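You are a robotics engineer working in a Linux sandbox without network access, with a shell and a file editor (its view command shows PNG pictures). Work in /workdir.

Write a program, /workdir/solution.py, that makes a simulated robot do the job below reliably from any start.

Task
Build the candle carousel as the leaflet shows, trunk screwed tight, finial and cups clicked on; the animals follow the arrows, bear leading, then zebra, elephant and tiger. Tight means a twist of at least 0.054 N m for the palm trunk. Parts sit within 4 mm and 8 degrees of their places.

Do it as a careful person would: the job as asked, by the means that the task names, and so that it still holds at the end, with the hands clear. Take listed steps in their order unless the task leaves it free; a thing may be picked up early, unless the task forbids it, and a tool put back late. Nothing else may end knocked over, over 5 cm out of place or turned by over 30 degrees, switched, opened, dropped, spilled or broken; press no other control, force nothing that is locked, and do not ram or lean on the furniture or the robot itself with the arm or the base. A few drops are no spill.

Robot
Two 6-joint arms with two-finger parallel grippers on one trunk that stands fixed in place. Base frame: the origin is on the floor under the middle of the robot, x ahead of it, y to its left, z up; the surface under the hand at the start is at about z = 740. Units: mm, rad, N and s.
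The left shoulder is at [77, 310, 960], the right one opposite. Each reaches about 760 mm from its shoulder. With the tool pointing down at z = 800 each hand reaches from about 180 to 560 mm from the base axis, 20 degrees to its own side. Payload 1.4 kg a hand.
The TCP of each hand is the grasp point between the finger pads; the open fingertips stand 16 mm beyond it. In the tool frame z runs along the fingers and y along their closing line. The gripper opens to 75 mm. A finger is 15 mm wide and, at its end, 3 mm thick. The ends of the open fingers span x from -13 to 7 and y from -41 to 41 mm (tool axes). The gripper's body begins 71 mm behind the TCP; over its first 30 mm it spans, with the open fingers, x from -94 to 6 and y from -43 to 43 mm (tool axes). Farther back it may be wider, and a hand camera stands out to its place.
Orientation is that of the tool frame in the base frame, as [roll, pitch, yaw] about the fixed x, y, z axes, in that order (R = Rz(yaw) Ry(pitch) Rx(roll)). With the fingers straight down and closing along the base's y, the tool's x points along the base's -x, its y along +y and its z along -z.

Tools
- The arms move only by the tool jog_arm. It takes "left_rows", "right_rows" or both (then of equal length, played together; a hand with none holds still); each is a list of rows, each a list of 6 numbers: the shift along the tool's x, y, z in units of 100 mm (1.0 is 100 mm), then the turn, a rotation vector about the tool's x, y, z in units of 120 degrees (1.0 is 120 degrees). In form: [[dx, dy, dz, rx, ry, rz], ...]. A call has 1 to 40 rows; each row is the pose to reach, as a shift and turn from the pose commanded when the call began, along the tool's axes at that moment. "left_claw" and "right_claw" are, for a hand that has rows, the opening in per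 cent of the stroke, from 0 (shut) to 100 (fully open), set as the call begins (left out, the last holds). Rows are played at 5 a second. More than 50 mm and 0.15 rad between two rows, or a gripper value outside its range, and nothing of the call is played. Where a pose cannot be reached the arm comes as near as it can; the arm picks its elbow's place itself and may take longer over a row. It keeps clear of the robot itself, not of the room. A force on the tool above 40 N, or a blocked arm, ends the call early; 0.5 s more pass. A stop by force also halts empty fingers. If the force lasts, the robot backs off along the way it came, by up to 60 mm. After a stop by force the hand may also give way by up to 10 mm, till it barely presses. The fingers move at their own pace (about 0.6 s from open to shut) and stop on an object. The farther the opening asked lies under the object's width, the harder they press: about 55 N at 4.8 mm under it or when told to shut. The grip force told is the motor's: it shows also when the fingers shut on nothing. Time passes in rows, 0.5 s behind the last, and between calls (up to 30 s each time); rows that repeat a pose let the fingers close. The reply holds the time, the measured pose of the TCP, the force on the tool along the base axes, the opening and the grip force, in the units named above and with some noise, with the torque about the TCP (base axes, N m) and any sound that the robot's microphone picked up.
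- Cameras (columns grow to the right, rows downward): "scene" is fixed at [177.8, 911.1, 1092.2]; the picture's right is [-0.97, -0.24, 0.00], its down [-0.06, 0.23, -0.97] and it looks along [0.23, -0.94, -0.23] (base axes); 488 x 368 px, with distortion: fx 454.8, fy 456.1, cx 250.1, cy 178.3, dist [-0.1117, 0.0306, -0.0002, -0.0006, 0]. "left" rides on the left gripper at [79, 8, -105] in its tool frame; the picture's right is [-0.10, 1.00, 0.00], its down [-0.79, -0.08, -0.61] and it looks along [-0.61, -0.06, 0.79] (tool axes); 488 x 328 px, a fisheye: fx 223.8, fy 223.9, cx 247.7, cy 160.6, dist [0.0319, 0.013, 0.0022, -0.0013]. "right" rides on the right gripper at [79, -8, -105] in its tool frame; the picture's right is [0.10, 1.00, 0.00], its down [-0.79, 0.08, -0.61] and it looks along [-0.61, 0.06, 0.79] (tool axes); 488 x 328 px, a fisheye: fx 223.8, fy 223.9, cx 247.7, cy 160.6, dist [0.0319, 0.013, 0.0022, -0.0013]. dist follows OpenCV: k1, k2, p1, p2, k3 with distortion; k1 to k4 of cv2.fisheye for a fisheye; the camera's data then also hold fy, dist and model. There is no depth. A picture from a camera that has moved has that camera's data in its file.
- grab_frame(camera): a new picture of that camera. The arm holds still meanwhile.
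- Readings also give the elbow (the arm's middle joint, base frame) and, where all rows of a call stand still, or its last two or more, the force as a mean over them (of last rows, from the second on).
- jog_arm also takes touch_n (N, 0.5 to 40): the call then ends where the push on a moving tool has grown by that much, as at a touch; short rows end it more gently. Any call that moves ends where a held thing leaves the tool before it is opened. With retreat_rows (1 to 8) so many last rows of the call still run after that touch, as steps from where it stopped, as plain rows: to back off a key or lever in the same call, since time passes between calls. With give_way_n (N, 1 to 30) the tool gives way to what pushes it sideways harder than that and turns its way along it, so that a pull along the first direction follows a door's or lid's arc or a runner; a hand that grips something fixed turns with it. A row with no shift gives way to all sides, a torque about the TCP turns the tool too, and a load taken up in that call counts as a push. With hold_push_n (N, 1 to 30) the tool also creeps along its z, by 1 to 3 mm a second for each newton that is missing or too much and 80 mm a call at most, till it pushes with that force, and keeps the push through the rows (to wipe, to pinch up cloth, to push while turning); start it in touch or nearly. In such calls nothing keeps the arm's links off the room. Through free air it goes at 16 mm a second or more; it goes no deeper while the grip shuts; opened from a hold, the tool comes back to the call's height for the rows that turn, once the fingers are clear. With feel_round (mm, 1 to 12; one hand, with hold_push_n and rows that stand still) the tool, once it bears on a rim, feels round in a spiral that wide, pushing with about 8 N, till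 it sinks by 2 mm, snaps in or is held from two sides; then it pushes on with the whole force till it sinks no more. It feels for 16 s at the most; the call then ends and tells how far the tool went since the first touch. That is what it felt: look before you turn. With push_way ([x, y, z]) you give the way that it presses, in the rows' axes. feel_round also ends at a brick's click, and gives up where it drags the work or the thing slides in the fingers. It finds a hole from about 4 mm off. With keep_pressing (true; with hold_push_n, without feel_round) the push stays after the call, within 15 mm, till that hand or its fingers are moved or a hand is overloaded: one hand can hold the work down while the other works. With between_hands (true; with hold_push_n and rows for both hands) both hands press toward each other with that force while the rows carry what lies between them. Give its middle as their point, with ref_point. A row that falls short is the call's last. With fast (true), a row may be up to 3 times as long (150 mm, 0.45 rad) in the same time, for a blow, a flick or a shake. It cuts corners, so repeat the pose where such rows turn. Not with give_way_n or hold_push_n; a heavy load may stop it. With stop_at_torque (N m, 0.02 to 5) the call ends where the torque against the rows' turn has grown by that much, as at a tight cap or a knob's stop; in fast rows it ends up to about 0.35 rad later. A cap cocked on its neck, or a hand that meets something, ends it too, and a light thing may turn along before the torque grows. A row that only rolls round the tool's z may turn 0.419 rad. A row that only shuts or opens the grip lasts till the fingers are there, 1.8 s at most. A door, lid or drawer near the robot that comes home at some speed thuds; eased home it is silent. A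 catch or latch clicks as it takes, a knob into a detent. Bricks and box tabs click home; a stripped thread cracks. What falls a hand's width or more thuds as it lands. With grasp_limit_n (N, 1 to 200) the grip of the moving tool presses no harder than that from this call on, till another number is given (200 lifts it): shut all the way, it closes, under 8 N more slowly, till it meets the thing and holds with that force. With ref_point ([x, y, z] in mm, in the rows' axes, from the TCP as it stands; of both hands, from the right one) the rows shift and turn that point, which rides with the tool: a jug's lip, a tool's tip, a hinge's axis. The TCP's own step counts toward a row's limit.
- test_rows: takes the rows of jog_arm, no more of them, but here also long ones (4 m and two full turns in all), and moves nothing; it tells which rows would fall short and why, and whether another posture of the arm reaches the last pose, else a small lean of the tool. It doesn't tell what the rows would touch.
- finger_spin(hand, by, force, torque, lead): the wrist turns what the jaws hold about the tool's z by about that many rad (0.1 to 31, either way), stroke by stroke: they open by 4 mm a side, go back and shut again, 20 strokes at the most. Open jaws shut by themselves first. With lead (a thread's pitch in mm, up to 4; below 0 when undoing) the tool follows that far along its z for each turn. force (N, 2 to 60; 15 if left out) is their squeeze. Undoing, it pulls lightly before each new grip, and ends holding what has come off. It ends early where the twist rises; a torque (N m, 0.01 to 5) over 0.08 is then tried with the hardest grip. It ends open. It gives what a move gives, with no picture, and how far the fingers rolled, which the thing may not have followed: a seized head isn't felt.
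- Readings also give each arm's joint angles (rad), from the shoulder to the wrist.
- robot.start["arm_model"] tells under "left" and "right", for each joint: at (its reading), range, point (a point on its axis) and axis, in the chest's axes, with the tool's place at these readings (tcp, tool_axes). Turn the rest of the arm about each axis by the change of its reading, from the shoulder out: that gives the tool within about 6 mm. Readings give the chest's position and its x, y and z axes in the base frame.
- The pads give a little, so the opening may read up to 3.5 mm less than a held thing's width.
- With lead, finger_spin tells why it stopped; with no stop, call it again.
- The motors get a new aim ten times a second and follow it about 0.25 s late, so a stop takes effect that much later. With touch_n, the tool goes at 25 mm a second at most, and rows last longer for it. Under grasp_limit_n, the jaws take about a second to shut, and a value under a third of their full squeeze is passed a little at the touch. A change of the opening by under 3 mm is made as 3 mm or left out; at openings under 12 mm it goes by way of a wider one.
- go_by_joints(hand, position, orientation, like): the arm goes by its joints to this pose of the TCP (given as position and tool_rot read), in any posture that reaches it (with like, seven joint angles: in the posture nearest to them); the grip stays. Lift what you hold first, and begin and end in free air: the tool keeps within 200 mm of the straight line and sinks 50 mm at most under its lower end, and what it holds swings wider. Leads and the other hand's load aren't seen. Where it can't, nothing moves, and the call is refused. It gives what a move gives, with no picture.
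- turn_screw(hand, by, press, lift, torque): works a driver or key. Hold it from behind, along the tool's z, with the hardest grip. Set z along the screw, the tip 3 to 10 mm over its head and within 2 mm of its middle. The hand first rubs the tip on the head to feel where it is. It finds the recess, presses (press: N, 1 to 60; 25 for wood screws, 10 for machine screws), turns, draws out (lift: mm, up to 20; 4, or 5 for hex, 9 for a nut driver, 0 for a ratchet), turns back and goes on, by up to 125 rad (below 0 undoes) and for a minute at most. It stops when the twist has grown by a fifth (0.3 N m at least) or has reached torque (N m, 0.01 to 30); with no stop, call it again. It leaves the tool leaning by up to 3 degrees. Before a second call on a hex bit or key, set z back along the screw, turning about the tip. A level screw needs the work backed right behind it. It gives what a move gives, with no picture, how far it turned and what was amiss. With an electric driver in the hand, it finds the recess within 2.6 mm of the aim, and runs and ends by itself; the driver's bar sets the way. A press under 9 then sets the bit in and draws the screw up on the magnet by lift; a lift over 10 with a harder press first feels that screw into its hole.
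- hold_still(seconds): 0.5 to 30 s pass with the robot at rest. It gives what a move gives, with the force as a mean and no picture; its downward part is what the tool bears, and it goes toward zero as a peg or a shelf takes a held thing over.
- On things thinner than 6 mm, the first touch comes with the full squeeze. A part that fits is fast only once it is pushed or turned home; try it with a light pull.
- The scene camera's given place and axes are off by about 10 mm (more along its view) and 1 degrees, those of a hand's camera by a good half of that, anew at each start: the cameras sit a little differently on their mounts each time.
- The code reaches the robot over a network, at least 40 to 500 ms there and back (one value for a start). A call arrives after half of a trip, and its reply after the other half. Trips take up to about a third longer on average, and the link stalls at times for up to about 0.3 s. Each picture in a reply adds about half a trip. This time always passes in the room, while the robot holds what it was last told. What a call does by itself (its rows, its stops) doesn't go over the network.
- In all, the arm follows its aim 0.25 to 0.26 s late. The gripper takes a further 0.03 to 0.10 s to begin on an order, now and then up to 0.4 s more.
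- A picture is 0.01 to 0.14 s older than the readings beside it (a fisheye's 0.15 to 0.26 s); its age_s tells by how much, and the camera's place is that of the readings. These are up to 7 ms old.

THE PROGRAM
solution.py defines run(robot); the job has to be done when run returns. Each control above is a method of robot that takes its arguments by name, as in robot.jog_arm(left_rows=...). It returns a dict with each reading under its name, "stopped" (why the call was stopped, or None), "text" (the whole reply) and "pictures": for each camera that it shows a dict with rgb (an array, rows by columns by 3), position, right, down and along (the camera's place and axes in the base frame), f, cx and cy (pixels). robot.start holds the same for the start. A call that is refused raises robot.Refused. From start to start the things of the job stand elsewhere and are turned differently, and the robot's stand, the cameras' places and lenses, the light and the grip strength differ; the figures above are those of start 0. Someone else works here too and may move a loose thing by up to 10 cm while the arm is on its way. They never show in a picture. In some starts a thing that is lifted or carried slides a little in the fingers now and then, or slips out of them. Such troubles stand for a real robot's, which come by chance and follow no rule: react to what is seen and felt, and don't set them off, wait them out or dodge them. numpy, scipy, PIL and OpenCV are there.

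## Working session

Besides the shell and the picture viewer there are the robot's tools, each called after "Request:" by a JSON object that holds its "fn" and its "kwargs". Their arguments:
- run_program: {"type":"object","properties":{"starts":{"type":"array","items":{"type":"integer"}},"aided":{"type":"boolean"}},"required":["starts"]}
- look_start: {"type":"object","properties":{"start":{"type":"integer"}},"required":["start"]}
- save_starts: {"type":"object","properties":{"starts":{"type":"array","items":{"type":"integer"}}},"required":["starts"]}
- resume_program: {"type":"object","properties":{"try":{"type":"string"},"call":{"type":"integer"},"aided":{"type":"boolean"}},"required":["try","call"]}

Start 0 reads:
t: 0.0
left_position: [275.0, 447.0, 1009.3]
left_tool_rot: [3.124, 0.005, -3.14]
left_contact_force: [0.3, 0.7, -0.9]
left_moment: [0.0, 0.02, 0.02]
left_width: 74.9
left_grasp_force: 0.1
left_joint angles: [-0.51, 0.091, 0.0, 1.613, 1.424, 1.583, -0.508]
left_elbow: [97.8, 321.0, 1223.1]
right_position: [344.0, -195.7, 959.1]
right_tool_rot: [3.133, 0.007, 3.14]
right_contact_force: [0.5, 0.1, -0.4]
right_moment: [-0.02, -0.02, -0.02]
right_width: 74.9
right_grasp_force: 0.0
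right_joint angles: [0.305, 0.271, 0.0, 1.6, 1.264, 1.564, 0.307]
right_elbow: [146.0, -273.1, 1214.0]
chest position: [0.1, 0.1, 960.1]
chest axes: [[1.0, 0.0, 0.0], [0.0, 1.0, 0.0], [0.0, 0.0, 1.0]]
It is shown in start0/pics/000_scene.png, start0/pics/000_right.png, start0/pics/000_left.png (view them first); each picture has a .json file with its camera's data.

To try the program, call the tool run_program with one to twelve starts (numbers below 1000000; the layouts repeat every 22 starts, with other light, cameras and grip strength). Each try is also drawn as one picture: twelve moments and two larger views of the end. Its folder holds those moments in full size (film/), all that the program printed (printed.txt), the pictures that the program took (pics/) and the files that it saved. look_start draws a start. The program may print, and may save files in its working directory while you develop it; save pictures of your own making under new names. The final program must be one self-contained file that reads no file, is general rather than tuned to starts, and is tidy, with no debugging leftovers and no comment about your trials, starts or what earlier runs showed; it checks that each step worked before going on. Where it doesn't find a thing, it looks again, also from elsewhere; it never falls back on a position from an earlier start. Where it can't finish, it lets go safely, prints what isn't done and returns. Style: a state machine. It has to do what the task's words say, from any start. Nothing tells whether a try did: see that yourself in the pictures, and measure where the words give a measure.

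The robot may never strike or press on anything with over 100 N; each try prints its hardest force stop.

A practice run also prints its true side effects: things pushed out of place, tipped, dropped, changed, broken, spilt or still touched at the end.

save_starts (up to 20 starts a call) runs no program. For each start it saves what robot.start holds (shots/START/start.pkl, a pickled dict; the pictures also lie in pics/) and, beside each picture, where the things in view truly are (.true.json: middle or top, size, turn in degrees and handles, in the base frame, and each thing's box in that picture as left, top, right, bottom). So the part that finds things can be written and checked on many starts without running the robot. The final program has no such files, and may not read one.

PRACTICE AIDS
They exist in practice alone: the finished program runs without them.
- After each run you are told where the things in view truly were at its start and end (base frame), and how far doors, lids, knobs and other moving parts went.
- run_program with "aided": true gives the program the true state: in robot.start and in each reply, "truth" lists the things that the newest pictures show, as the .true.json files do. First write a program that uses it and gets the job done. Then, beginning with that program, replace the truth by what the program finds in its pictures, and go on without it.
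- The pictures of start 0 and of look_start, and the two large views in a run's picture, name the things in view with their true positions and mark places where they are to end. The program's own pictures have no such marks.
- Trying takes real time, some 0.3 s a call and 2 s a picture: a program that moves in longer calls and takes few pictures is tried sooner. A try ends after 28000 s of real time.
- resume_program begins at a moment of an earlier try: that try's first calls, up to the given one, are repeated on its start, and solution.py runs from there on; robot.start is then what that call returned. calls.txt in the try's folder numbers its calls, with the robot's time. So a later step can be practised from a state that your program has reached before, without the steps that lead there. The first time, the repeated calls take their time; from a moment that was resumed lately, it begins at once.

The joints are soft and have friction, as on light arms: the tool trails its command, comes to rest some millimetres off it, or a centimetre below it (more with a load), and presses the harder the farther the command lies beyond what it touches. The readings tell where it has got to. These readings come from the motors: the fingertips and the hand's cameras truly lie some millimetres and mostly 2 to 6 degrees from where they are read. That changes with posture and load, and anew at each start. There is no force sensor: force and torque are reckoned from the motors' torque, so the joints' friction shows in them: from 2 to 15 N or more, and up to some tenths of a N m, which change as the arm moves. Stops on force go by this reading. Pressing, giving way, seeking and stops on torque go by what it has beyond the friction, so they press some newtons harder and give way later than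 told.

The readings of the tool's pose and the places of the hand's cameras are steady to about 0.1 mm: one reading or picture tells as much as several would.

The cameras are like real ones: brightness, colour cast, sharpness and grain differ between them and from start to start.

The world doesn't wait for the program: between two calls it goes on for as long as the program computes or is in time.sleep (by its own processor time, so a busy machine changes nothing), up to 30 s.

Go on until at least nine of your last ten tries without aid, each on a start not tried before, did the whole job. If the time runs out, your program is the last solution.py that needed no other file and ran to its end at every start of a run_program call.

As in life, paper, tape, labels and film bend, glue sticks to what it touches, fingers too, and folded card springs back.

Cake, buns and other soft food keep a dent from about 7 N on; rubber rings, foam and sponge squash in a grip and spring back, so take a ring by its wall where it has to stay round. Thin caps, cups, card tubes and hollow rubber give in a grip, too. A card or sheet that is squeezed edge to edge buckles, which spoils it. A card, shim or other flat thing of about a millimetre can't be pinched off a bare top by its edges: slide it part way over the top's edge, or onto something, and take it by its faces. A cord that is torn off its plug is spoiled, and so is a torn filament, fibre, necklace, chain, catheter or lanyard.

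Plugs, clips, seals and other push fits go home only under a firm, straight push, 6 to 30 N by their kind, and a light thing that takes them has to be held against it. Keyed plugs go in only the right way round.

```bash
cd /workdir; ls -laR . | head -50; for f in start0/pics/*.json; do echo $f; cat $f; echo; done; nproc; free -g; python3 -c "import cv2, scipy, numpy; print(cv2.__version__, scipy.__version__, numpy.__version__)"; python3 --version; pip list 2>/dev/null
```

```text
.:
total 16
drwxr-xr-x  4 agent agent 4096 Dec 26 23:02 .
drwxr-xr-x 22 root  root  4096 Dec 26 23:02 ..
drwxr-xr-x  2 agent agent 4096 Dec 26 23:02 pics
drwxr-xr-x  3 agent agent 4096 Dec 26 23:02 start0

./pics:
total 8
drwxr-xr-x 2 agent agent 4096 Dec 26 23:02 .
drwxr-xr-x 4 agent agent 4096 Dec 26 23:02 ..

./start0:
total 12
drwxr-xr-x 3 agent agent 4096 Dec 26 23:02 .
drwxr-xr-x 4 agent agent 4096 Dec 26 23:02 ..
drwxr-xr-x 2 agent agent 4096 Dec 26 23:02 pics

./start0/pics:
total 764
drwxr-xr-x 2 agent agent   4096 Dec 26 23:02 .
drwxr-xr-x 3 agent agent   4096 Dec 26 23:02 ..
-rw-r--r-- 1 agent agent    271 Jan  1  1970 000_left.json
-rw-r--r-- 1 agent agent 262932 Jan  1  1970 000_left.png
-rw-r--r-- 1 agent agent    272 Jan  1  1970 000_right.json
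-rw-r--r-- 1 agent agent 253717 Jan  1  1970 000_right.png
-rw-r--r-- 1 agent agent    275 Jan  1  1970 000_scene.json
-rw-r--r-- 1 agent agent 239417 Jan  1  1970 000_scene.png
start0/pics/000_left.json
{"position": [194.8, 453.2, 1114.2], "right": [0.0952, 0.9953, 0.0158], "down": [0.7827, -0.0847, 0.6166], "along": [0.615, -0.0463, -0.7872], "f": 223.8, "cx": 247.7, "cy": 160.6, "fy": 223.9, "dist": [0.0319, 0.013, 0.0022, -0.0013], "model": "fisheye", "age_s": 0.171}
start0/pics/000_right.json
{"position": [264.2, -204.0, 1063.2], "right": [-0.0965, 0.9953, 0.0069], "down": [0.7825, 0.0716, 0.6185], "along": [0.6151, 0.0652, -0.7857], "f": 223.8, "cx": 247.7, "cy": 160.6, "fy": 223.9, "dist": [0.0319, 0.013, 0.0022, -0.0013], "model": "fisheye", "age_s": 0.166}
start0/pics/000_scene.json
{"position": [177.8, 911.1, 1092.2], "right": [-0.9713, -0.2379, 0.0], "down": [-0.0554, 0.2263, -0.9725], "along": [0.2314, -0.9445, -0.233], "f": 454.8, "cx": 250.1, "cy": 178.3, "fy": 456.1, "dist": [-0.1117, 0.0306, -0.0002, -0.0006, 0], "model": "radial", "age_s": 0.05}
2
               total        used        free      shared  buff/cache   available
Mem:               3           0           3           0           0           3
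Swap:              0           0           0
4.12.0 1.16.1 2.3.5
Python 3.13.15
```

View /workdir/start0/pics/000_scene.png

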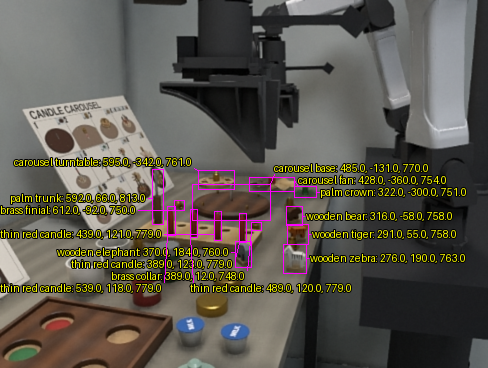

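View /workdir/start0/pics/000_right.png

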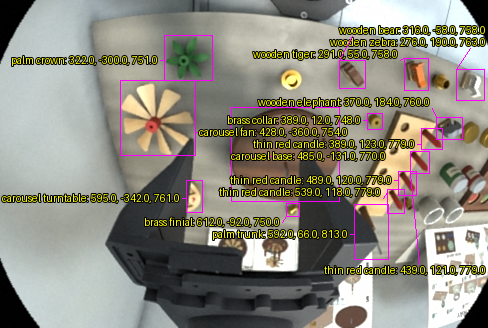

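View /workdir/start0/pics/000_left.png

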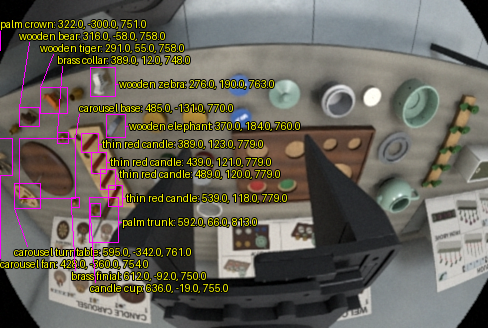

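Request:
{"fn": "save_starts", "kwargs": {"starts": [0,1,2,3,4,5,6,7,8,9,10,11,12,13,14,15,16,17,18,19]}}

```text
shots/0: start.pkl, pics/000_scene.true.json, pics/000_right.true.json, pics/000_left.true.json
shots/1: start.pkl, pics/000_scene.true.json, pics/000_right.true.json, pics/000_left.true.json
shots/2: start.pkl, pics/000_scene.true.json, pics/000_right.true.json, pics/000_left.true.json
shots/3: start.pkl, pics/000_scene.true.json, pics/000_right.true.json, pics/000_left.true.json
shots/4: start.pkl, pics/000_scene.true.json, pics/000_right.true.json, pics/000_left.true.json
shots/5: start.pkl, pics/000_scene.true.json, pics/000_right.true.json, pics/000_left.true.json
shots/6: start.pkl, pics/000_scene.true.json, pics/000_right.true.json, pics/000_left.true.json
shots/7: start.pkl, pics/000_scene.true.json, pics/000_right.true.json, pics/000_left.true.json
shots/8: start.pkl, pics/000_scene.true.json, pics/000_right.true.json, pics/000_left.true.json
shots/9: start.pkl, pics/000_scene.true.json, pics/000_right.true.json, pics/000_left.true.json
shots/10: start.pkl, pics/000_scene.true.json, pics/000_right.true.json, pics/000_left.true.json
shots/11: start.pkl, pics/000_scene.true.json, pics/000_right.true.json, pics/000_left.true.json
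shots/12: start.pkl, pics/000_scene.true.json, pics/000_right.true.json, pics/000_left.true.json
shots/13: start.pkl, pics/000_scene.true.json, pics/000_right.true.json, pics/000_left.true.json
shots/14: start.pkl, pics/000_scene.true.json, pics/000_right.true.json, pics/000_left.true.json
shots/15: start.pkl, pics/000_scene.true.json, pics/000_right.true.json, pics/000_left.true.json
shots/16: start.pkl, pics/000_scene.true.json, pics/000_right.true.json, pics/000_left.true.json
shots/17: start.pkl, pics/000_scene.true.json, pics/000_right.true.json, pics/000_left.true.json
shots/18: start.pkl, pics/000_scene.true.json, pics/000_right.true.json, pics/000_left.true.json
shots/19: start.pkl, pics/000_scene.true.json, pics/000_right.true.json, pics/000_left.true.json
```

Request:
{"fn": "look_start", "kwargs": {"start": 1}}

```text
t: 0.0
left_position: [275.9, 446.3, 957.7]
left_tool_rot: [3.126, -0.002, -3.138]
left_contact_force: [-0.3, 0.0, 0.4]
left_moment: [-0.01, 0.01, -0.02]
left_width: 75.0
left_grasp_force: 0.1
left_joint angles: [-0.504, 0.099, 0.0, 1.81, 1.227, 1.585, -0.503]
left_elbow: [100.0, 322.0, 1223.0]
right_position: [341.4, -197.0, 958.8]
right_tool_rot: [3.138, -0.005, -3.141]
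right_contact_force: [-0.2, -0.6, 0.2]
right_moment: [0.0, 0.02, 0.02]
right_width: 75.0
right_grasp_force: 0.0
right_joint angles: [0.304, 0.269, 0.0, 1.604, 1.272, 1.566, 0.304]
right_elbow: [146.0, -272.9, 1215.0]
chest position: [0.1, 0.0, 960.1]
chest axes: [[1.0, 0.0, 0.0], [0.0, 1.0, 0.0], [0.0, 0.0, 1.0]]
pictures: runs/002_start1/pics/000_scene.png, runs/002_start1/pics/000_right.png, runs/002_start1/pics/000_left.png
```

```bash
cd /workdir; ls shots/0 shots/0/pics; cat shots/0/pics/000_right.true.json; echo; python3 -c "
import pickle
d=pickle.load(open('shots/0/start.pkl','rb'))
for k,v in d.items():
    if k=='pictures':
        for c,p in v.items():
            print(c,{a:(b if a!='rgb' else b.shape) for a,b in p.items()})
    else: print(k,repr(v))
"
```

```text
shots/0:
pics
start.pkl

shots/0/pics:
000_left.json
000_left.png
000_left.true.json
000_right.json
000_right.png
000_right.true.json
000_scene.json
000_scene.png
000_scene.true.json
{"time_s": 0.0, "things": [{"name": "carousel base", "centre": [485.0, -131.0, 770.0], "size": [196.0, 196.0, 60.0], "yaw": -91.0, "tilt": 0, "foot_top_z": [740.0, 800.0], "box": [231, 107, 339, 201]}, {"name": "brass collar", "centre": [389.0, 12.0, 748.0], "size": [20.0, 20.0, 16.0], "yaw": -13.0, "tilt": 0, "foot_top_z": [740.0, 756.0], "box": [367, 113, 382, 129]}, {"name": "carousel turntable", "centre": [595.0, -342.0, 761.0], "size": [108.0, 108.0, 43.0], "yaw": 123.0, "tilt": 0, "foot_top_z": [740.0, 783.0], "box": [186, 180, 202, 212]}, {"name": "wooden tiger", "centre": [291.0, 55.0, 758.0], "size": [43.0, 16.0, 36.0], "yaw": 34.0, "tilt": 0, "foot_top_z": [740.0, 776.0], "box": [404, 58, 428, 90]}, {"name": "wooden elephant", "centre": [370.0, 184.0, 760.0], "size": [40.0, 16.0, 41.0], "yaw": 131.0, "tilt":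 0, "foot_top_z": [740.0, 781.0], "box": [436, 117, 462, 139]}, {"name": "wooden zebra", "centre": [276.0, 190.0, 763.0], "size": [40.0, 16.0, 46.0], "yaw": 2.0, "tilt": 0, "foot_top_z": [740.0, 786.0], "box": [456, 69, 484, 100]}, {"name": "wooden bear", "centre": [316.0, -58.0, 758.0], "size": [39.0, 16.0, 36.0], "yaw": -130.0, "tilt": 0, "foot_top_z": [740.0, 776.0], "box": [339, 60, 365, 88]}, {"name": "palm crown", "centre": [322.0, -300.0, 751.0], "size": [72.0, 62.0, 22.0], "yaw": 98.0, "tilt": 0, "foot_top_z": [740.0, 762.0], "box": [164, 35, 212, 80]}, {"name": "carousel fan", "centre": [428.0, -360.0, 754.0], "size": [132.0, 132.0, 28.0], "yaw": 100.0, "tilt": 0, "foot_top_z": [740.0, 768.0], "box": [120, 80, 195, 155]}, {"name": "thin red candle", "centre": [389.0, 123.0, 779.0], "size": [13.0, 13.0, 62.0], "yaw": 88.0, "tilt": 0, "foot_top_z": [748.0, 810.0], "box": [421, 128, 442, 149]}, {"name": "thin red candle", "centre": [439.0, 121.0, 779.0], "size": [13.0, 13.0, 62.0], "yaw": 88.0, "tilt": 0, "foot_top_z": [748.0, 810.0], "box": [410, 151, 429, 173]}, {"name": "thin red candle", "centre": [489.0, 120.0, 779.0], "size": [13.0, 13.0, 62.0], "yaw": 88.0, "tilt": 0, "foot_top_z": [748.0, 810.0], "box": [398, 171, 416, 195]}, {"name": "thin red candle", "centre": [539.0, 118.0, 779.0], "size": [13.0, 13.0, 62.0], "yaw": 88.0, "tilt": 0, "foot_top_z": [748.0, 810.0], "box": [387, 189, 404, 213]}, {"name": "palm trunk", "centre": [592.0, 66.0, 813.0], "size": [18.0, 18.0, 130.0], "yaw": 88.0, "tilt": 0, "foot_top_z": [748.0, 878.0], "box": [354, 204, 388, 259]}, {"name": "brass finial", "centre": [612.0, -92.0, 750.0], "size": [21.0, 21.0, 26.0], "yaw": 63.0, "tilt": 85, "foot_top_z": [736.0, 764.0], "box": [286, 203, 299, 216]}, {"name": "candle cup", "centre":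 [636.0, -19.0, 755.0], "size": [28.0, 28.0, 30.0], "yaw": 72.0, "tilt": 0, "foot_top_z": [740.0, 770.0]}]}
stopped None
text 't: 0.0\nleft_position: [275.0, 447.0, 1009.3]\nleft_tool_rot: [3.124, 0.005, -3.14]\nleft_contact_force: [0.3, 0.7, -0.9]\nleft_moment: [0.0, 0.02, 0.02]\nleft_width: 74.9\nleft_grasp_force: 0.1\nleft_joint angles: [-0.51, 0.091, 0.0, 1.613, 1.424, 1.583, -0.508]\nleft_elbow: [97.8, 321.0, 1223.1]\nright_position: [344.0, -195.7, 959.1]\nright_tool_rot: [3.133, 0.007, 3.14]\nright_contact_force: [0.5, 0.1, -0.4]\nright_moment: [-0.02, -0.02, -0.02]\nright_width: 74.9\nright_grasp_force: 0.0\nright_joint angles: [0.305, 0.271, 0.0, 1.6, 1.264, 1.564, 0.307]\nright_elbow: [146.0, -273.1, 1214.0]\nchest position: [0.1, 0.1, 960.1]\nchest axes: [[1.0, 0.0, 0.0], [0.0, 1.0, 0.0], [0.0, 0.0, 1.0]]'
t 0.0
left_position [275.0, 447.0, 1009.3]
left_tool_rot [3.124, 0.005, -3.14]
left_contact_force [0.3, 0.7, -0.9]
left_moment [0.0, 0.02, 0.02]
left_width 74.9
left_grasp_force 0.1
left_joint angles [-0.51, 0.091, 0.0, 1.613, 1.424, 1.583, -0.508]
left_elbow [97.8, 321.0, 1223.1]
right_position [344.0, -195.7, 959.1]
right_tool_rot [3.133, 0.007, 3.14]
right_contact_force [0.5, 0.1, -0.4]
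right_moment [-0.02, -0.02, -0.02]
right_width 74.9
right_grasp_force 0.0
right_joint angles [0.305, 0.271, 0.0, 1.6, 1.264, 1.564, 0.307]
right_elbow [146.0, -273.1, 1214.0]
chest position [0.1, 0.1, 960.1]
chest axes [[1.0, 0.0, 0.0], [0.0, 1.0, 0.0], [0.0, 0.0, 1.0]]
scene {'position': array([ 177.8,  911.1, 1092.2]), 'right': array([-0.9713, -0.2379,  0.    ]), 'down': array([-0.0554,  0.2263, -0.9725]), 'along': array([ 0.2314, -0.9445, -0.233 ]), 'f': 454.8, 'cx': 250.1, 'cy': 178.3, 'fy': 456.1, 'dist': array([-0.1117,  0.0306, -0.0002, -0.0006,  0.    ]), 'model': 'radial', 'age_s': 0.05, 'rgb': (368, 488, 3)}
right {'position': array([ 264.2, -204. , 1063.2]), 'right': array([-0.0965,  0.9953,  0.0069]), 'down': array([0.7825, 0.0716, 0.6185]), 'along': array([ 0.6151,  0.0652, -0.7857]), 'f': 223.8, 'cx': 247.7, 'cy': 160.6, 'fy': 223.9, 'dist': array([ 0.0319,  0.013 ,  0.0022, -0.0013]), 'model': 'fisheye', 'age_s': 0.166, 'rgb': (328, 488, 3)}
left {'position': array([ 194.8,  453.2, 1114.2]), 'right': array([0.0952, 0.9953, 0.0158]), 'down': array([ 0.7827, -0.0847,  0.6166]), 'along': array([ 0.615 , -0.0463, -0.7872]), 'f': 223.8, 'cx': 247.7, 'cy': 160.6, 'fy': 223.9, 'dist': array([ 0.0319,  0.013 ,  0.0022, -0.0013]), 'model': 'fisheye', 'age_s': 0.171, 'rgb': (328, 488, 3)}
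arm_model {'left': {'at': [-0.50981, 0.09058, 0.0, 1.61303, 1.42454, 1.58249, -0.50859], 'range': [[-2.58309, 3.01942], [-1.53589, 2.05949], [0.0, 0.0], [0.03491, 3.05433], [-1.53589, 1.53589], [0.03491, 3.10669], [-2.05949, 2.05949]], 'point': [[60.0, 300.0, -40.9], [77.5, 309.7, 0.0], [77.5, 309.7, 0.0], [98.3, 321.4, 262.9], [317.2, 443.8, 289.9], [352.5, 463.6, 216.5], [318.3, 444.9, 180.7]], 'axis': [[0.0, 0.0, -1.0], [-0.488, 0.8728, 0.0], [0.0, 0.0, 0.0], [-0.488, 0.8728, 0.0], [-0.488, 0.8728, 0.0], [0.8727, 0.488, 0.0134], [-0.006, -0.0167, 0.9998]], 'slides': [False, False, False, False, False, False, False], 'tcp': [275.0, 447.0, 49.4], 'tool_axes': [[-1.0, -0.0014, -0.006], [-0.0015, 0.9999, 0.0167], [0.006, 0.0167, -0.9998]]}, 'right': {'at': [0.30473, 0.26983, 0.0, 1.60029, 1.26292, 1.56382, 0.30648], 'range': [[-2.58309, 3.01942], [-1.53589, 2.05949], [0.0, 0.0], [0.03491, 3.05433], [-1.53589, 1.53589], [0.03491, 3.10669], [-2.05949, 2.05949]], 'point': [[60.0, -300.0, -40.9], [79.1, -294.0, 0.0], [79.1, -294.0, 0.0], [146.2, -272.9, 254.5], [386.4, -197.3, 239.6], [424.7, -185.3, 165.9], [387.2, -196.8, 130.3]], 'axis': [[0.0, 0.0, 1.0], [-0.3001, 0.9539, 0.0], [0.0, 0.0, 0.0], [-0.3001, 0.9539, 0.0], [-0.3001, 0.9539, 0.0], [-0.9539, -0.3001, -0.0086], [0.0062, 0.0092, -0.9999]], 'slides': [False, False, False, False, False, False, False], 'tcp': [344.0, -195.5, -1.0], 'tool_axes': [[-1.0, 0.0017, -0.0061], [0.0017, 1.0, 0.0092], [0.0062, 0.0092, -0.9999]]}}
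```

```bash
cd /workdir; mkdir -p v; cat > up.py <<'E'
import sys,cv2,numpy as np
# usage: up.py out scale files...
out=sys.argv[1]; s=float(sys.argv[2]); cols=int(sys.argv[3])
ims=[cv2.resize(cv2.imread(f),None,fx=s,fy=s,interpolation=cv2.INTER_CUBIC) for f in sys.argv[4:]]
h=max(i.shape[0] for i in ims); w=max(i.shape[1] for i in ims)
rows=(len(ims)+cols-1)//cols
o=np.zeros((rows*h,cols*w,3),np.uint8)
for k,i in enumerate(ims):
    o[k//cols*h:k//cols*h+i.shape[0],k%cols*w:k%cols*w+i.shape[1]]=i
cv2.imwrite(out,o)
E
python3 up.py v/a.png 3 1 shots/0/pics/000_right.png; python3 up.py v/b.png 3 1 shots/0/pics/000_scene.png;  python3 up.py v/c.png 3 1 shots/0/pics/000_left.png
python3 - <<'E'
import json
for s in range(20):
    th={}
    for c in ['scene','right','left']:
        for t in json.load(open(f'shots/{s}/pics/000_{c}.true.json'))['things']:
            th[(t['name'],tuple(t['centre']))]=t
    print('---',s)
    if s<4:
      for k in sorted(th):
        t=th[k]; print({a:b for a,b in t.items() if a not in('box',)})
E
```

```text
--- 0
{'name': 'brass collar', 'centre': [389.0, 12.0, 748.0], 'size': [20.0, 20.0, 16.0], 'yaw': -13.0, 'tilt': 0, 'foot_top_z': [740.0, 756.0]}
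{'name': 'brass finial', 'centre': [612.0, -92.0, 750.0], 'size': [21.0, 21.0, 26.0], 'yaw': 63.0, 'tilt': 85, 'foot_top_z': [736.0, 764.0]}
{'name': 'candle cup', 'centre': [636.0, -19.0, 755.0], 'size': [28.0, 28.0, 30.0], 'yaw': 72.0, 'tilt': 0, 'foot_top_z': [740.0, 770.0]}
{'name': 'carousel base', 'centre': [485.0, -131.0, 770.0], 'size': [196.0, 196.0, 60.0], 'yaw': -91.0, 'tilt': 0, 'foot_top_z': [740.0, 800.0]}
{'name': 'carousel fan', 'centre': [428.0, -360.0, 754.0], 'size': [132.0, 132.0, 28.0], 'yaw': 100.0, 'tilt': 0, 'foot_top_z': [740.0, 768.0]}
{'name': 'carousel turntable', 'centre': [595.0, -342.0, 761.0], 'size': [108.0, 108.0, 43.0], 'yaw': 123.0, 'tilt': 0, 'foot_top_z': [740.0, 783.0]}
{'name': 'palm crown', 'centre': [322.0, -300.0, 751.0], 'size': [72.0, 62.0, 22.0], 'yaw': 98.0, 'tilt': 0, 'foot_top_z': [740.0, 762.0]}
{'name': 'palm trunk', 'centre': [592.0, 66.0, 813.0], 'size': [18.0, 18.0, 130.0], 'yaw': 88.0, 'tilt': 0, 'foot_top_z': [748.0, 878.0]}
{'name': 'thin red candle', 'centre': [389.0, 123.0, 779.0], 'size': [13.0, 13.0, 62.0], 'yaw': 88.0, 'tilt': 0, 'foot_top_z': [748.0, 810.0]}
{'name': 'thin red candle', 'centre': [439.0, 121.0, 779.0], 'size': [13.0, 13.0, 62.0], 'yaw': 88.0, 'tilt': 0, 'foot_top_z': [748.0, 810.0]}
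{'name': 'thin red candle', 'centre': [489.0, 120.0, 779.0], 'size': [13.0, 13.0, 62.0], 'yaw': 88.0, 'tilt': 0, 'foot_top_z': [748.0, 810.0]}
{'name': 'thin red candle', 'centre': [539.0, 118.0, 779.0], 'size': [13.0, 13.0, 62.0], 'yaw': 88.0, 'tilt': 0, 'foot_top_z': [748.0, 810.0]}
{'name': 'wooden bear', 'centre': [316.0, -58.0, 758.0], 'size': [39.0, 16.0, 36.0], 'yaw': -130.0, 'tilt': 0, 'foot_top_z': [740.0, 776.0]}
{'name': 'wooden elephant', 'centre': [370.0, 184.0, 760.0], 'size': [40.0, 16.0, 41.0], 'yaw': 131.0, 'tilt': 0, 'foot_top_z': [740.0, 781.0]}
{'name': 'wooden tiger', 'centre': [291.0, 55.0, 758.0], 'size': [43.0, 16.0, 36.0], 'yaw': 34.0, 'tilt': 0, 'foot_top_z': [740.0, 776.0]}
{'name': 'wooden zebra', 'centre': [276.0, 190.0, 763.0], 'size': [40.0, 16.0, 46.0], 'yaw': 2.0, 'tilt': 0, 'foot_top_z': [740.0, 786.0]}
--- 1
{'name': 'brass collar', 'centre': [387.0, -69.0, 748.0], 'size': [20.0, 20.0, 16.0], 'yaw': 5.0, 'tilt': 0, 'foot_top_z': [740.0, 756.0]}
{'name': 'brass finial', 'centre': [443.0, 177.0, 750.0], 'size': [21.0, 21.0, 26.0], 'yaw': 121.0, 'tilt': 85, 'foot_top_z': [736.0, 764.0]}
{'name': 'candle cup', 'centre': [744.0, 87.0, 755.0], 'size': [28.0, 28.0, 30.0], 'yaw': 102.0, 'tilt': 0, 'foot_top_z': [740.0, 770.0]}
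{'name': 'carousel base', 'centre': [533.0, -115.0, 770.0], 'size': [196.0, 196.0, 60.0], 'yaw': -90.0, 'tilt': 0, 'foot_top_z': [740.0, 800.0]}
{'name': 'carousel fan', 'centre': [483.0, -344.0, 754.0], 'size': [132.0, 132.0, 28.0], 'yaw': 92.0, 'tilt': 0, 'foot_top_z': [740.0, 768.0]}
{'name': 'carousel turntable', 'centre': [649.0, -323.0, 761.0], 'size': [108.0, 108.0, 43.0], 'yaw': 143.0, 'tilt': 0, 'foot_top_z': [740.0, 783.0]}
{'name': 'palm crown', 'centre': [356.0, -275.0, 751.0], 'size': [72.0, 62.0, 22.0], 'yaw': 81.0, 'tilt': 0, 'foot_top_z': [740.0, 762.0]}
{'name': 'palm trunk', 'centre': [648.0, 60.0, 813.0], 'size': [18.0, 18.0, 130.0], 'yaw': 90.0, 'tilt': 0, 'foot_top_z': [748.0, 878.0]}
{'name': 'thin red candle', 'centre': [443.0, 110.0, 779.0], 'size': [13.0, 13.0, 62.0], 'yaw': 90.0, 'tilt': 0, 'foot_top_z': [748.0, 810.0]}
{'name': 'thin red candle', 'centre': [493.0, 110.0, 779.0], 'size': [13.0, 13.0, 62.0], 'yaw': 90.0, 'tilt': 0, 'foot_top_z': [748.0, 810.0]}
{'name': 'thin red candle', 'centre': [543.0, 110.0, 779.0], 'size': [13.0, 13.0, 62.0], 'yaw': 90.0, 'tilt': 0, 'foot_top_z': [748.0, 810.0]}
{'name': 'thin red candle', 'centre': [593.0, 110.0, 779.0], 'size': [13.0, 13.0, 62.0], 'yaw': 90.0, 'tilt': 0, 'foot_top_z': [748.0, 810.0]}
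{'name': 'wooden bear', 'centre': [372.0, -135.0, 758.0], 'size': [39.0, 16.0, 36.0], 'yaw': 81.0, 'tilt': 0, 'foot_top_z': [740.0, 776.0]}
{'name': 'wooden elephant', 'centre': [391.0, -5.0, 760.0], 'size': [40.0, 16.0, 41.0], 'yaw': 88.0, 'tilt': 0, 'foot_top_z': [740.0, 781.0]}
{'name': 'wooden tiger', 'centre': [705.0, -144.0, 758.0], 'size': [43.0, 16.0, 36.0], 'yaw': -90.0, 'tilt': 0, 'foot_top_z': [740.0, 776.0]}
{'name': 'wooden zebra', 'centre': [366.0, -197.0, 763.0], 'size': [40.0, 16.0, 46.0], 'yaw': 148.0, 'tilt': 0, 'foot_top_z': [740.0, 786.0]}
--- 2
{'name': 'brass collar', 'centre': [446.0, -347.0, 748.0], 'size': [20.0, 20.0, 16.0], 'yaw': -161.0, 'tilt': 0, 'foot_top_z': [740.0, 756.0]}
{'name': 'brass finial', 'centre': [679.0, 58.0, 750.0], 'size': [21.0, 21.0, 26.0], 'yaw': 130.0, 'tilt': 85, 'foot_top_z': [736.0, 764.0]}
{'name': 'candle cup', 'centre': [358.0, -17.0, 757.0], 'size': [28.0, 28.0, 30.0], 'yaw': 1.0, 'tilt': 18, 'foot_top_z': [738.0, 775.0]}
{'name': 'carousel base', 'centre': [524.0, -205.0, 770.0], 'size': [196.0, 196.0, 60.0], 'yaw': -91.0, 'tilt': 0, 'foot_top_z': [740.0, 800.0]}
{'name': 'carousel fan', 'centre': [406.0, -462.0, 754.0], 'size': [132.0, 132.0, 28.0], 'yaw': 91.0, 'tilt': 0, 'foot_top_z': [740.0, 768.0]}
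{'name': 'carousel turntable', 'centre': [586.0, -382.0, 761.0], 'size': [108.0, 108.0, 43.0], 'yaw': 99.0, 'tilt': 0, 'foot_top_z': [740.0, 783.0]}
{'name': 'palm crown', 'centre': [346.0, -344.0, 751.0], 'size': [72.0, 62.0, 22.0], 'yaw': 108.0, 'tilt': 0, 'foot_top_z': [740.0, 762.0]}
{'name': 'palm trunk', 'centre': [598.0, -40.0, 813.0], 'size': [18.0, 18.0, 130.0], 'yaw': 90.0, 'tilt': 0, 'foot_top_z': [748.0, 878.0]}
{'name': 'thin red candle', 'centre': [393.0, 10.0, 779.0], 'size': [13.0, 13.0, 62.0], 'yaw': 90.0, 'tilt': 0, 'foot_top_z': [748.0, 810.0]}
{'name': 'thin red candle', 'centre': [443.0, 10.0, 779.0], 'size': [13.0, 13.0, 62.0], 'yaw': 90.0, 'tilt': 0, 'foot_top_z': [748.0, 810.0]}
{'name': 'thin red candle', 'centre': [493.0, 10.0, 779.0], 'size': [13.0, 13.0, 62.0], 'yaw': 90.0, 'tilt': 0, 'foot_top_z': [748.0, 810.0]}
{'name': 'thin red candle', 'centre': [543.0, 10.0, 779.0], 'size': [13.0, 13.0, 62.0], 'yaw': 90.0, 'tilt': 0, 'foot_top_z': [748.0, 810.0]}
{'name': 'wooden bear', 'centre': [572.0, 93.0, 758.0], 'size': [39.0, 16.0, 36.0], 'yaw': 107.0, 'tilt': 0, 'foot_top_z': [740.0, 776.0]}
{'name': 'wooden elephant', 'centre': [371.0, 100.0, 760.0], 'size': [40.0, 16.0, 41.0], 'yaw': -180.0, 'tilt': 0, 'foot_top_z': [740.0, 781.0]}
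{'name': 'wooden tiger', 'centre': [307.0, -84.0, 758.0], 'size': [43.0, 16.0, 36.0], 'yaw': -169.0, 'tilt': 0, 'foot_top_z': [740.0, 776.0]}
{'name': 'wooden zebra', 'centre': [331.0, -252.0, 763.0], 'size': [40.0, 16.0, 46.0], 'yaw': 70.0, 'tilt': 0, 'foot_top_z': [740.0, 786.0]}
--- 3
{'name': 'brass collar', 'centre': [350.0, -154.0, 748.0], 'size': [20.0, 20.0, 16.0], 'yaw': 176.0, 'tilt': 0, 'foot_top_z': [740.0, 756.0]}
{'name': 'brass finial', 'centre': [659.0, 106.0, 750.0], 'size': [21.0, 21.0, 26.0], 'yaw': -18.0, 'tilt': 85, 'foot_top_z': [736.0, 764.0]}
{'name': 'candle cup', 'centre': [384.0, -41.0, 755.0], 'size': [28.0, 28.0, 30.0], 'yaw': -65.0, 'tilt': 0, 'foot_top_z': [740.0, 770.0]}
{'name': 'carousel base', 'centre': [562.0, -134.0, 770.0], 'size': [196.0, 196.0, 60.0], 'yaw': -179.0, 'tilt': 0, 'foot_top_z': [740.0, 800.0]}
{'name': 'carousel fan', 'centre': [478.0, -410.0, 754.0], 'size': [132.0, 132.0, 28.0], 'yaw': 100.0, 'tilt': 0, 'foot_top_z': [740.0, 768.0]}
{'name': 'carousel turntable', 'centre': [627.0, -386.0, 761.0], 'size': [108.0, 108.0, 43.0], 'yaw': -66.0, 'tilt': 0, 'foot_top_z': [740.0, 783.0]}
{'name': 'palm crown', 'centre': [346.0, -383.0, 751.0], 'size': [72.0, 62.0, 22.0], 'yaw': -70.0, 'tilt': 0, 'foot_top_z': [740.0, 762.0]}
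{'name': 'palm trunk', 'centre': [648.0, 10.0, 813.0], 'size': [18.0, 18.0, 130.0], 'yaw': 90.0, 'tilt': 0, 'foot_top_z': [748.0, 878.0]}
{'name': 'thin red candle', 'centre': [443.0, 60.0, 779.0], 'size': [13.0, 13.0, 62.0], 'yaw': 90.0, 'tilt': 0, 'foot_top_z': [748.0, 810.0]}
{'name': 'thin red candle', 'centre': [493.0, 60.0, 779.0], 'size': [13.0, 13.0, 62.0], 'yaw': 90.0, 'tilt': 0, 'foot_top_z': [748.0, 810.0]}
{'name': 'thin red candle', 'centre': [543.0, 60.0, 779.0], 'size': [13.0, 13.0, 62.0], 'yaw': 90.0, 'tilt': 0, 'foot_top_z': [748.0, 810.0]}
{'name': 'thin red candle', 'centre': [593.0, 60.0, 779.0], 'size': [13.0, 13.0, 62.0], 'yaw': 90.0, 'tilt': 0, 'foot_top_z': [748.0, 810.0]}
{'name': 'wooden bear', 'centre': [399.0, -275.0, 758.0], 'size': [39.0, 16.0, 36.0], 'yaw': 110.0, 'tilt': 0, 'foot_top_z': [740.0, 776.0]}
{'name': 'wooden elephant', 'centre': [342.0, 52.0, 760.0], 'size': [40.0, 16.0, 41.0], 'yaw': -77.0, 'tilt': 0, 'foot_top_z': [740.0, 781.0]}
{'name': 'wooden tiger', 'centre': [438.0, 146.0, 758.0], 'size': [43.0, 16.0, 36.0], 'yaw': 133.0, 'tilt': 0, 'foot_top_z': [740.0, 776.0]}
{'name': 'wooden zebra', 'centre': [423.0, -130.0, 763.0], 'size': [40.0, 16.0, 46.0], 'yaw': 58.0, 'tilt': 0, 'foot_top_z': [740.0, 786.0]}
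--- 4
--- 5
--- 6
--- 7
--- 8
--- 9
--- 10
--- 11
--- 12
--- 13
--- 14
--- 15
--- 16
--- 17
--- 18
--- 19
```

View /workdir/v/a.png

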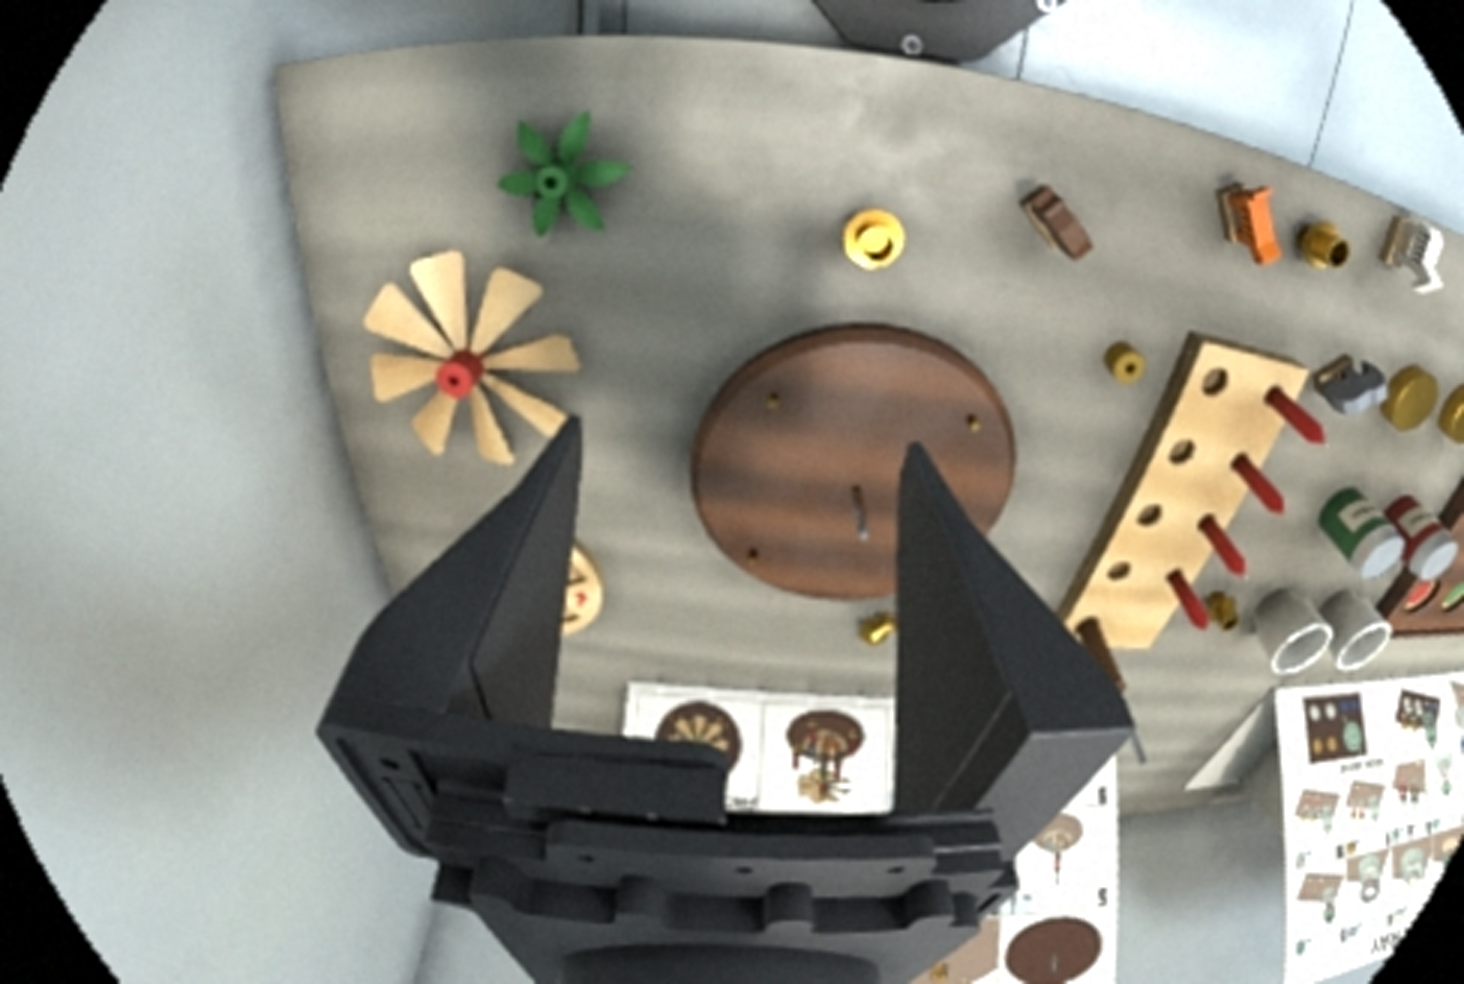

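View /workdir/v/b.png

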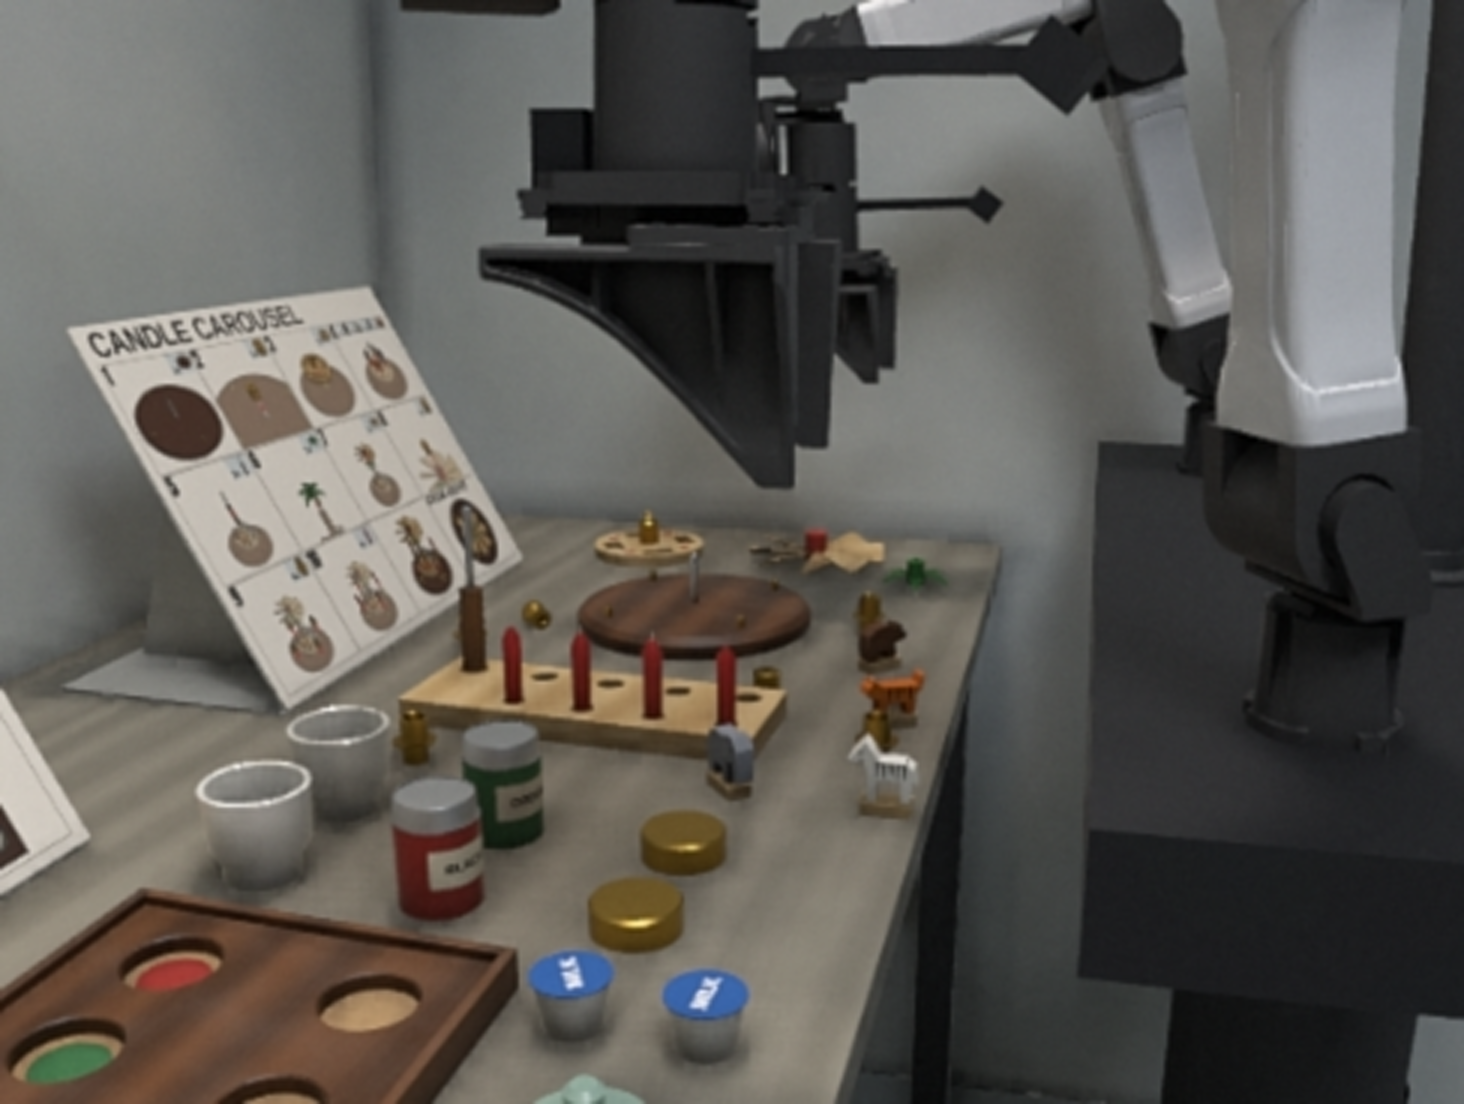

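```bash
cd /workdir; python3 up.py v/a.png 1 4 $(for i in 0 1 2 3 4 5 6 7 8 9 10 11 12 13 14 15 16 17 18 19; do echo shots/$i/pics/000_scene.png; done);  python3 up.py v/b.png 1 4 $(for i in 0 1 2 3 4 5 6 7 8 9 10 11 12 13 14 15 16 17 18 19; do echo shots/$i/pics/000_right.png; done); python3 up.py v/c.png 1 4 $(for i in 0 1 2 3 4 5 6 7 8 9 10 11 12 13 14 15 16 17 18 19; do echo shots/$i/pics/000_left.png; done)
```

```text
(no output)
```

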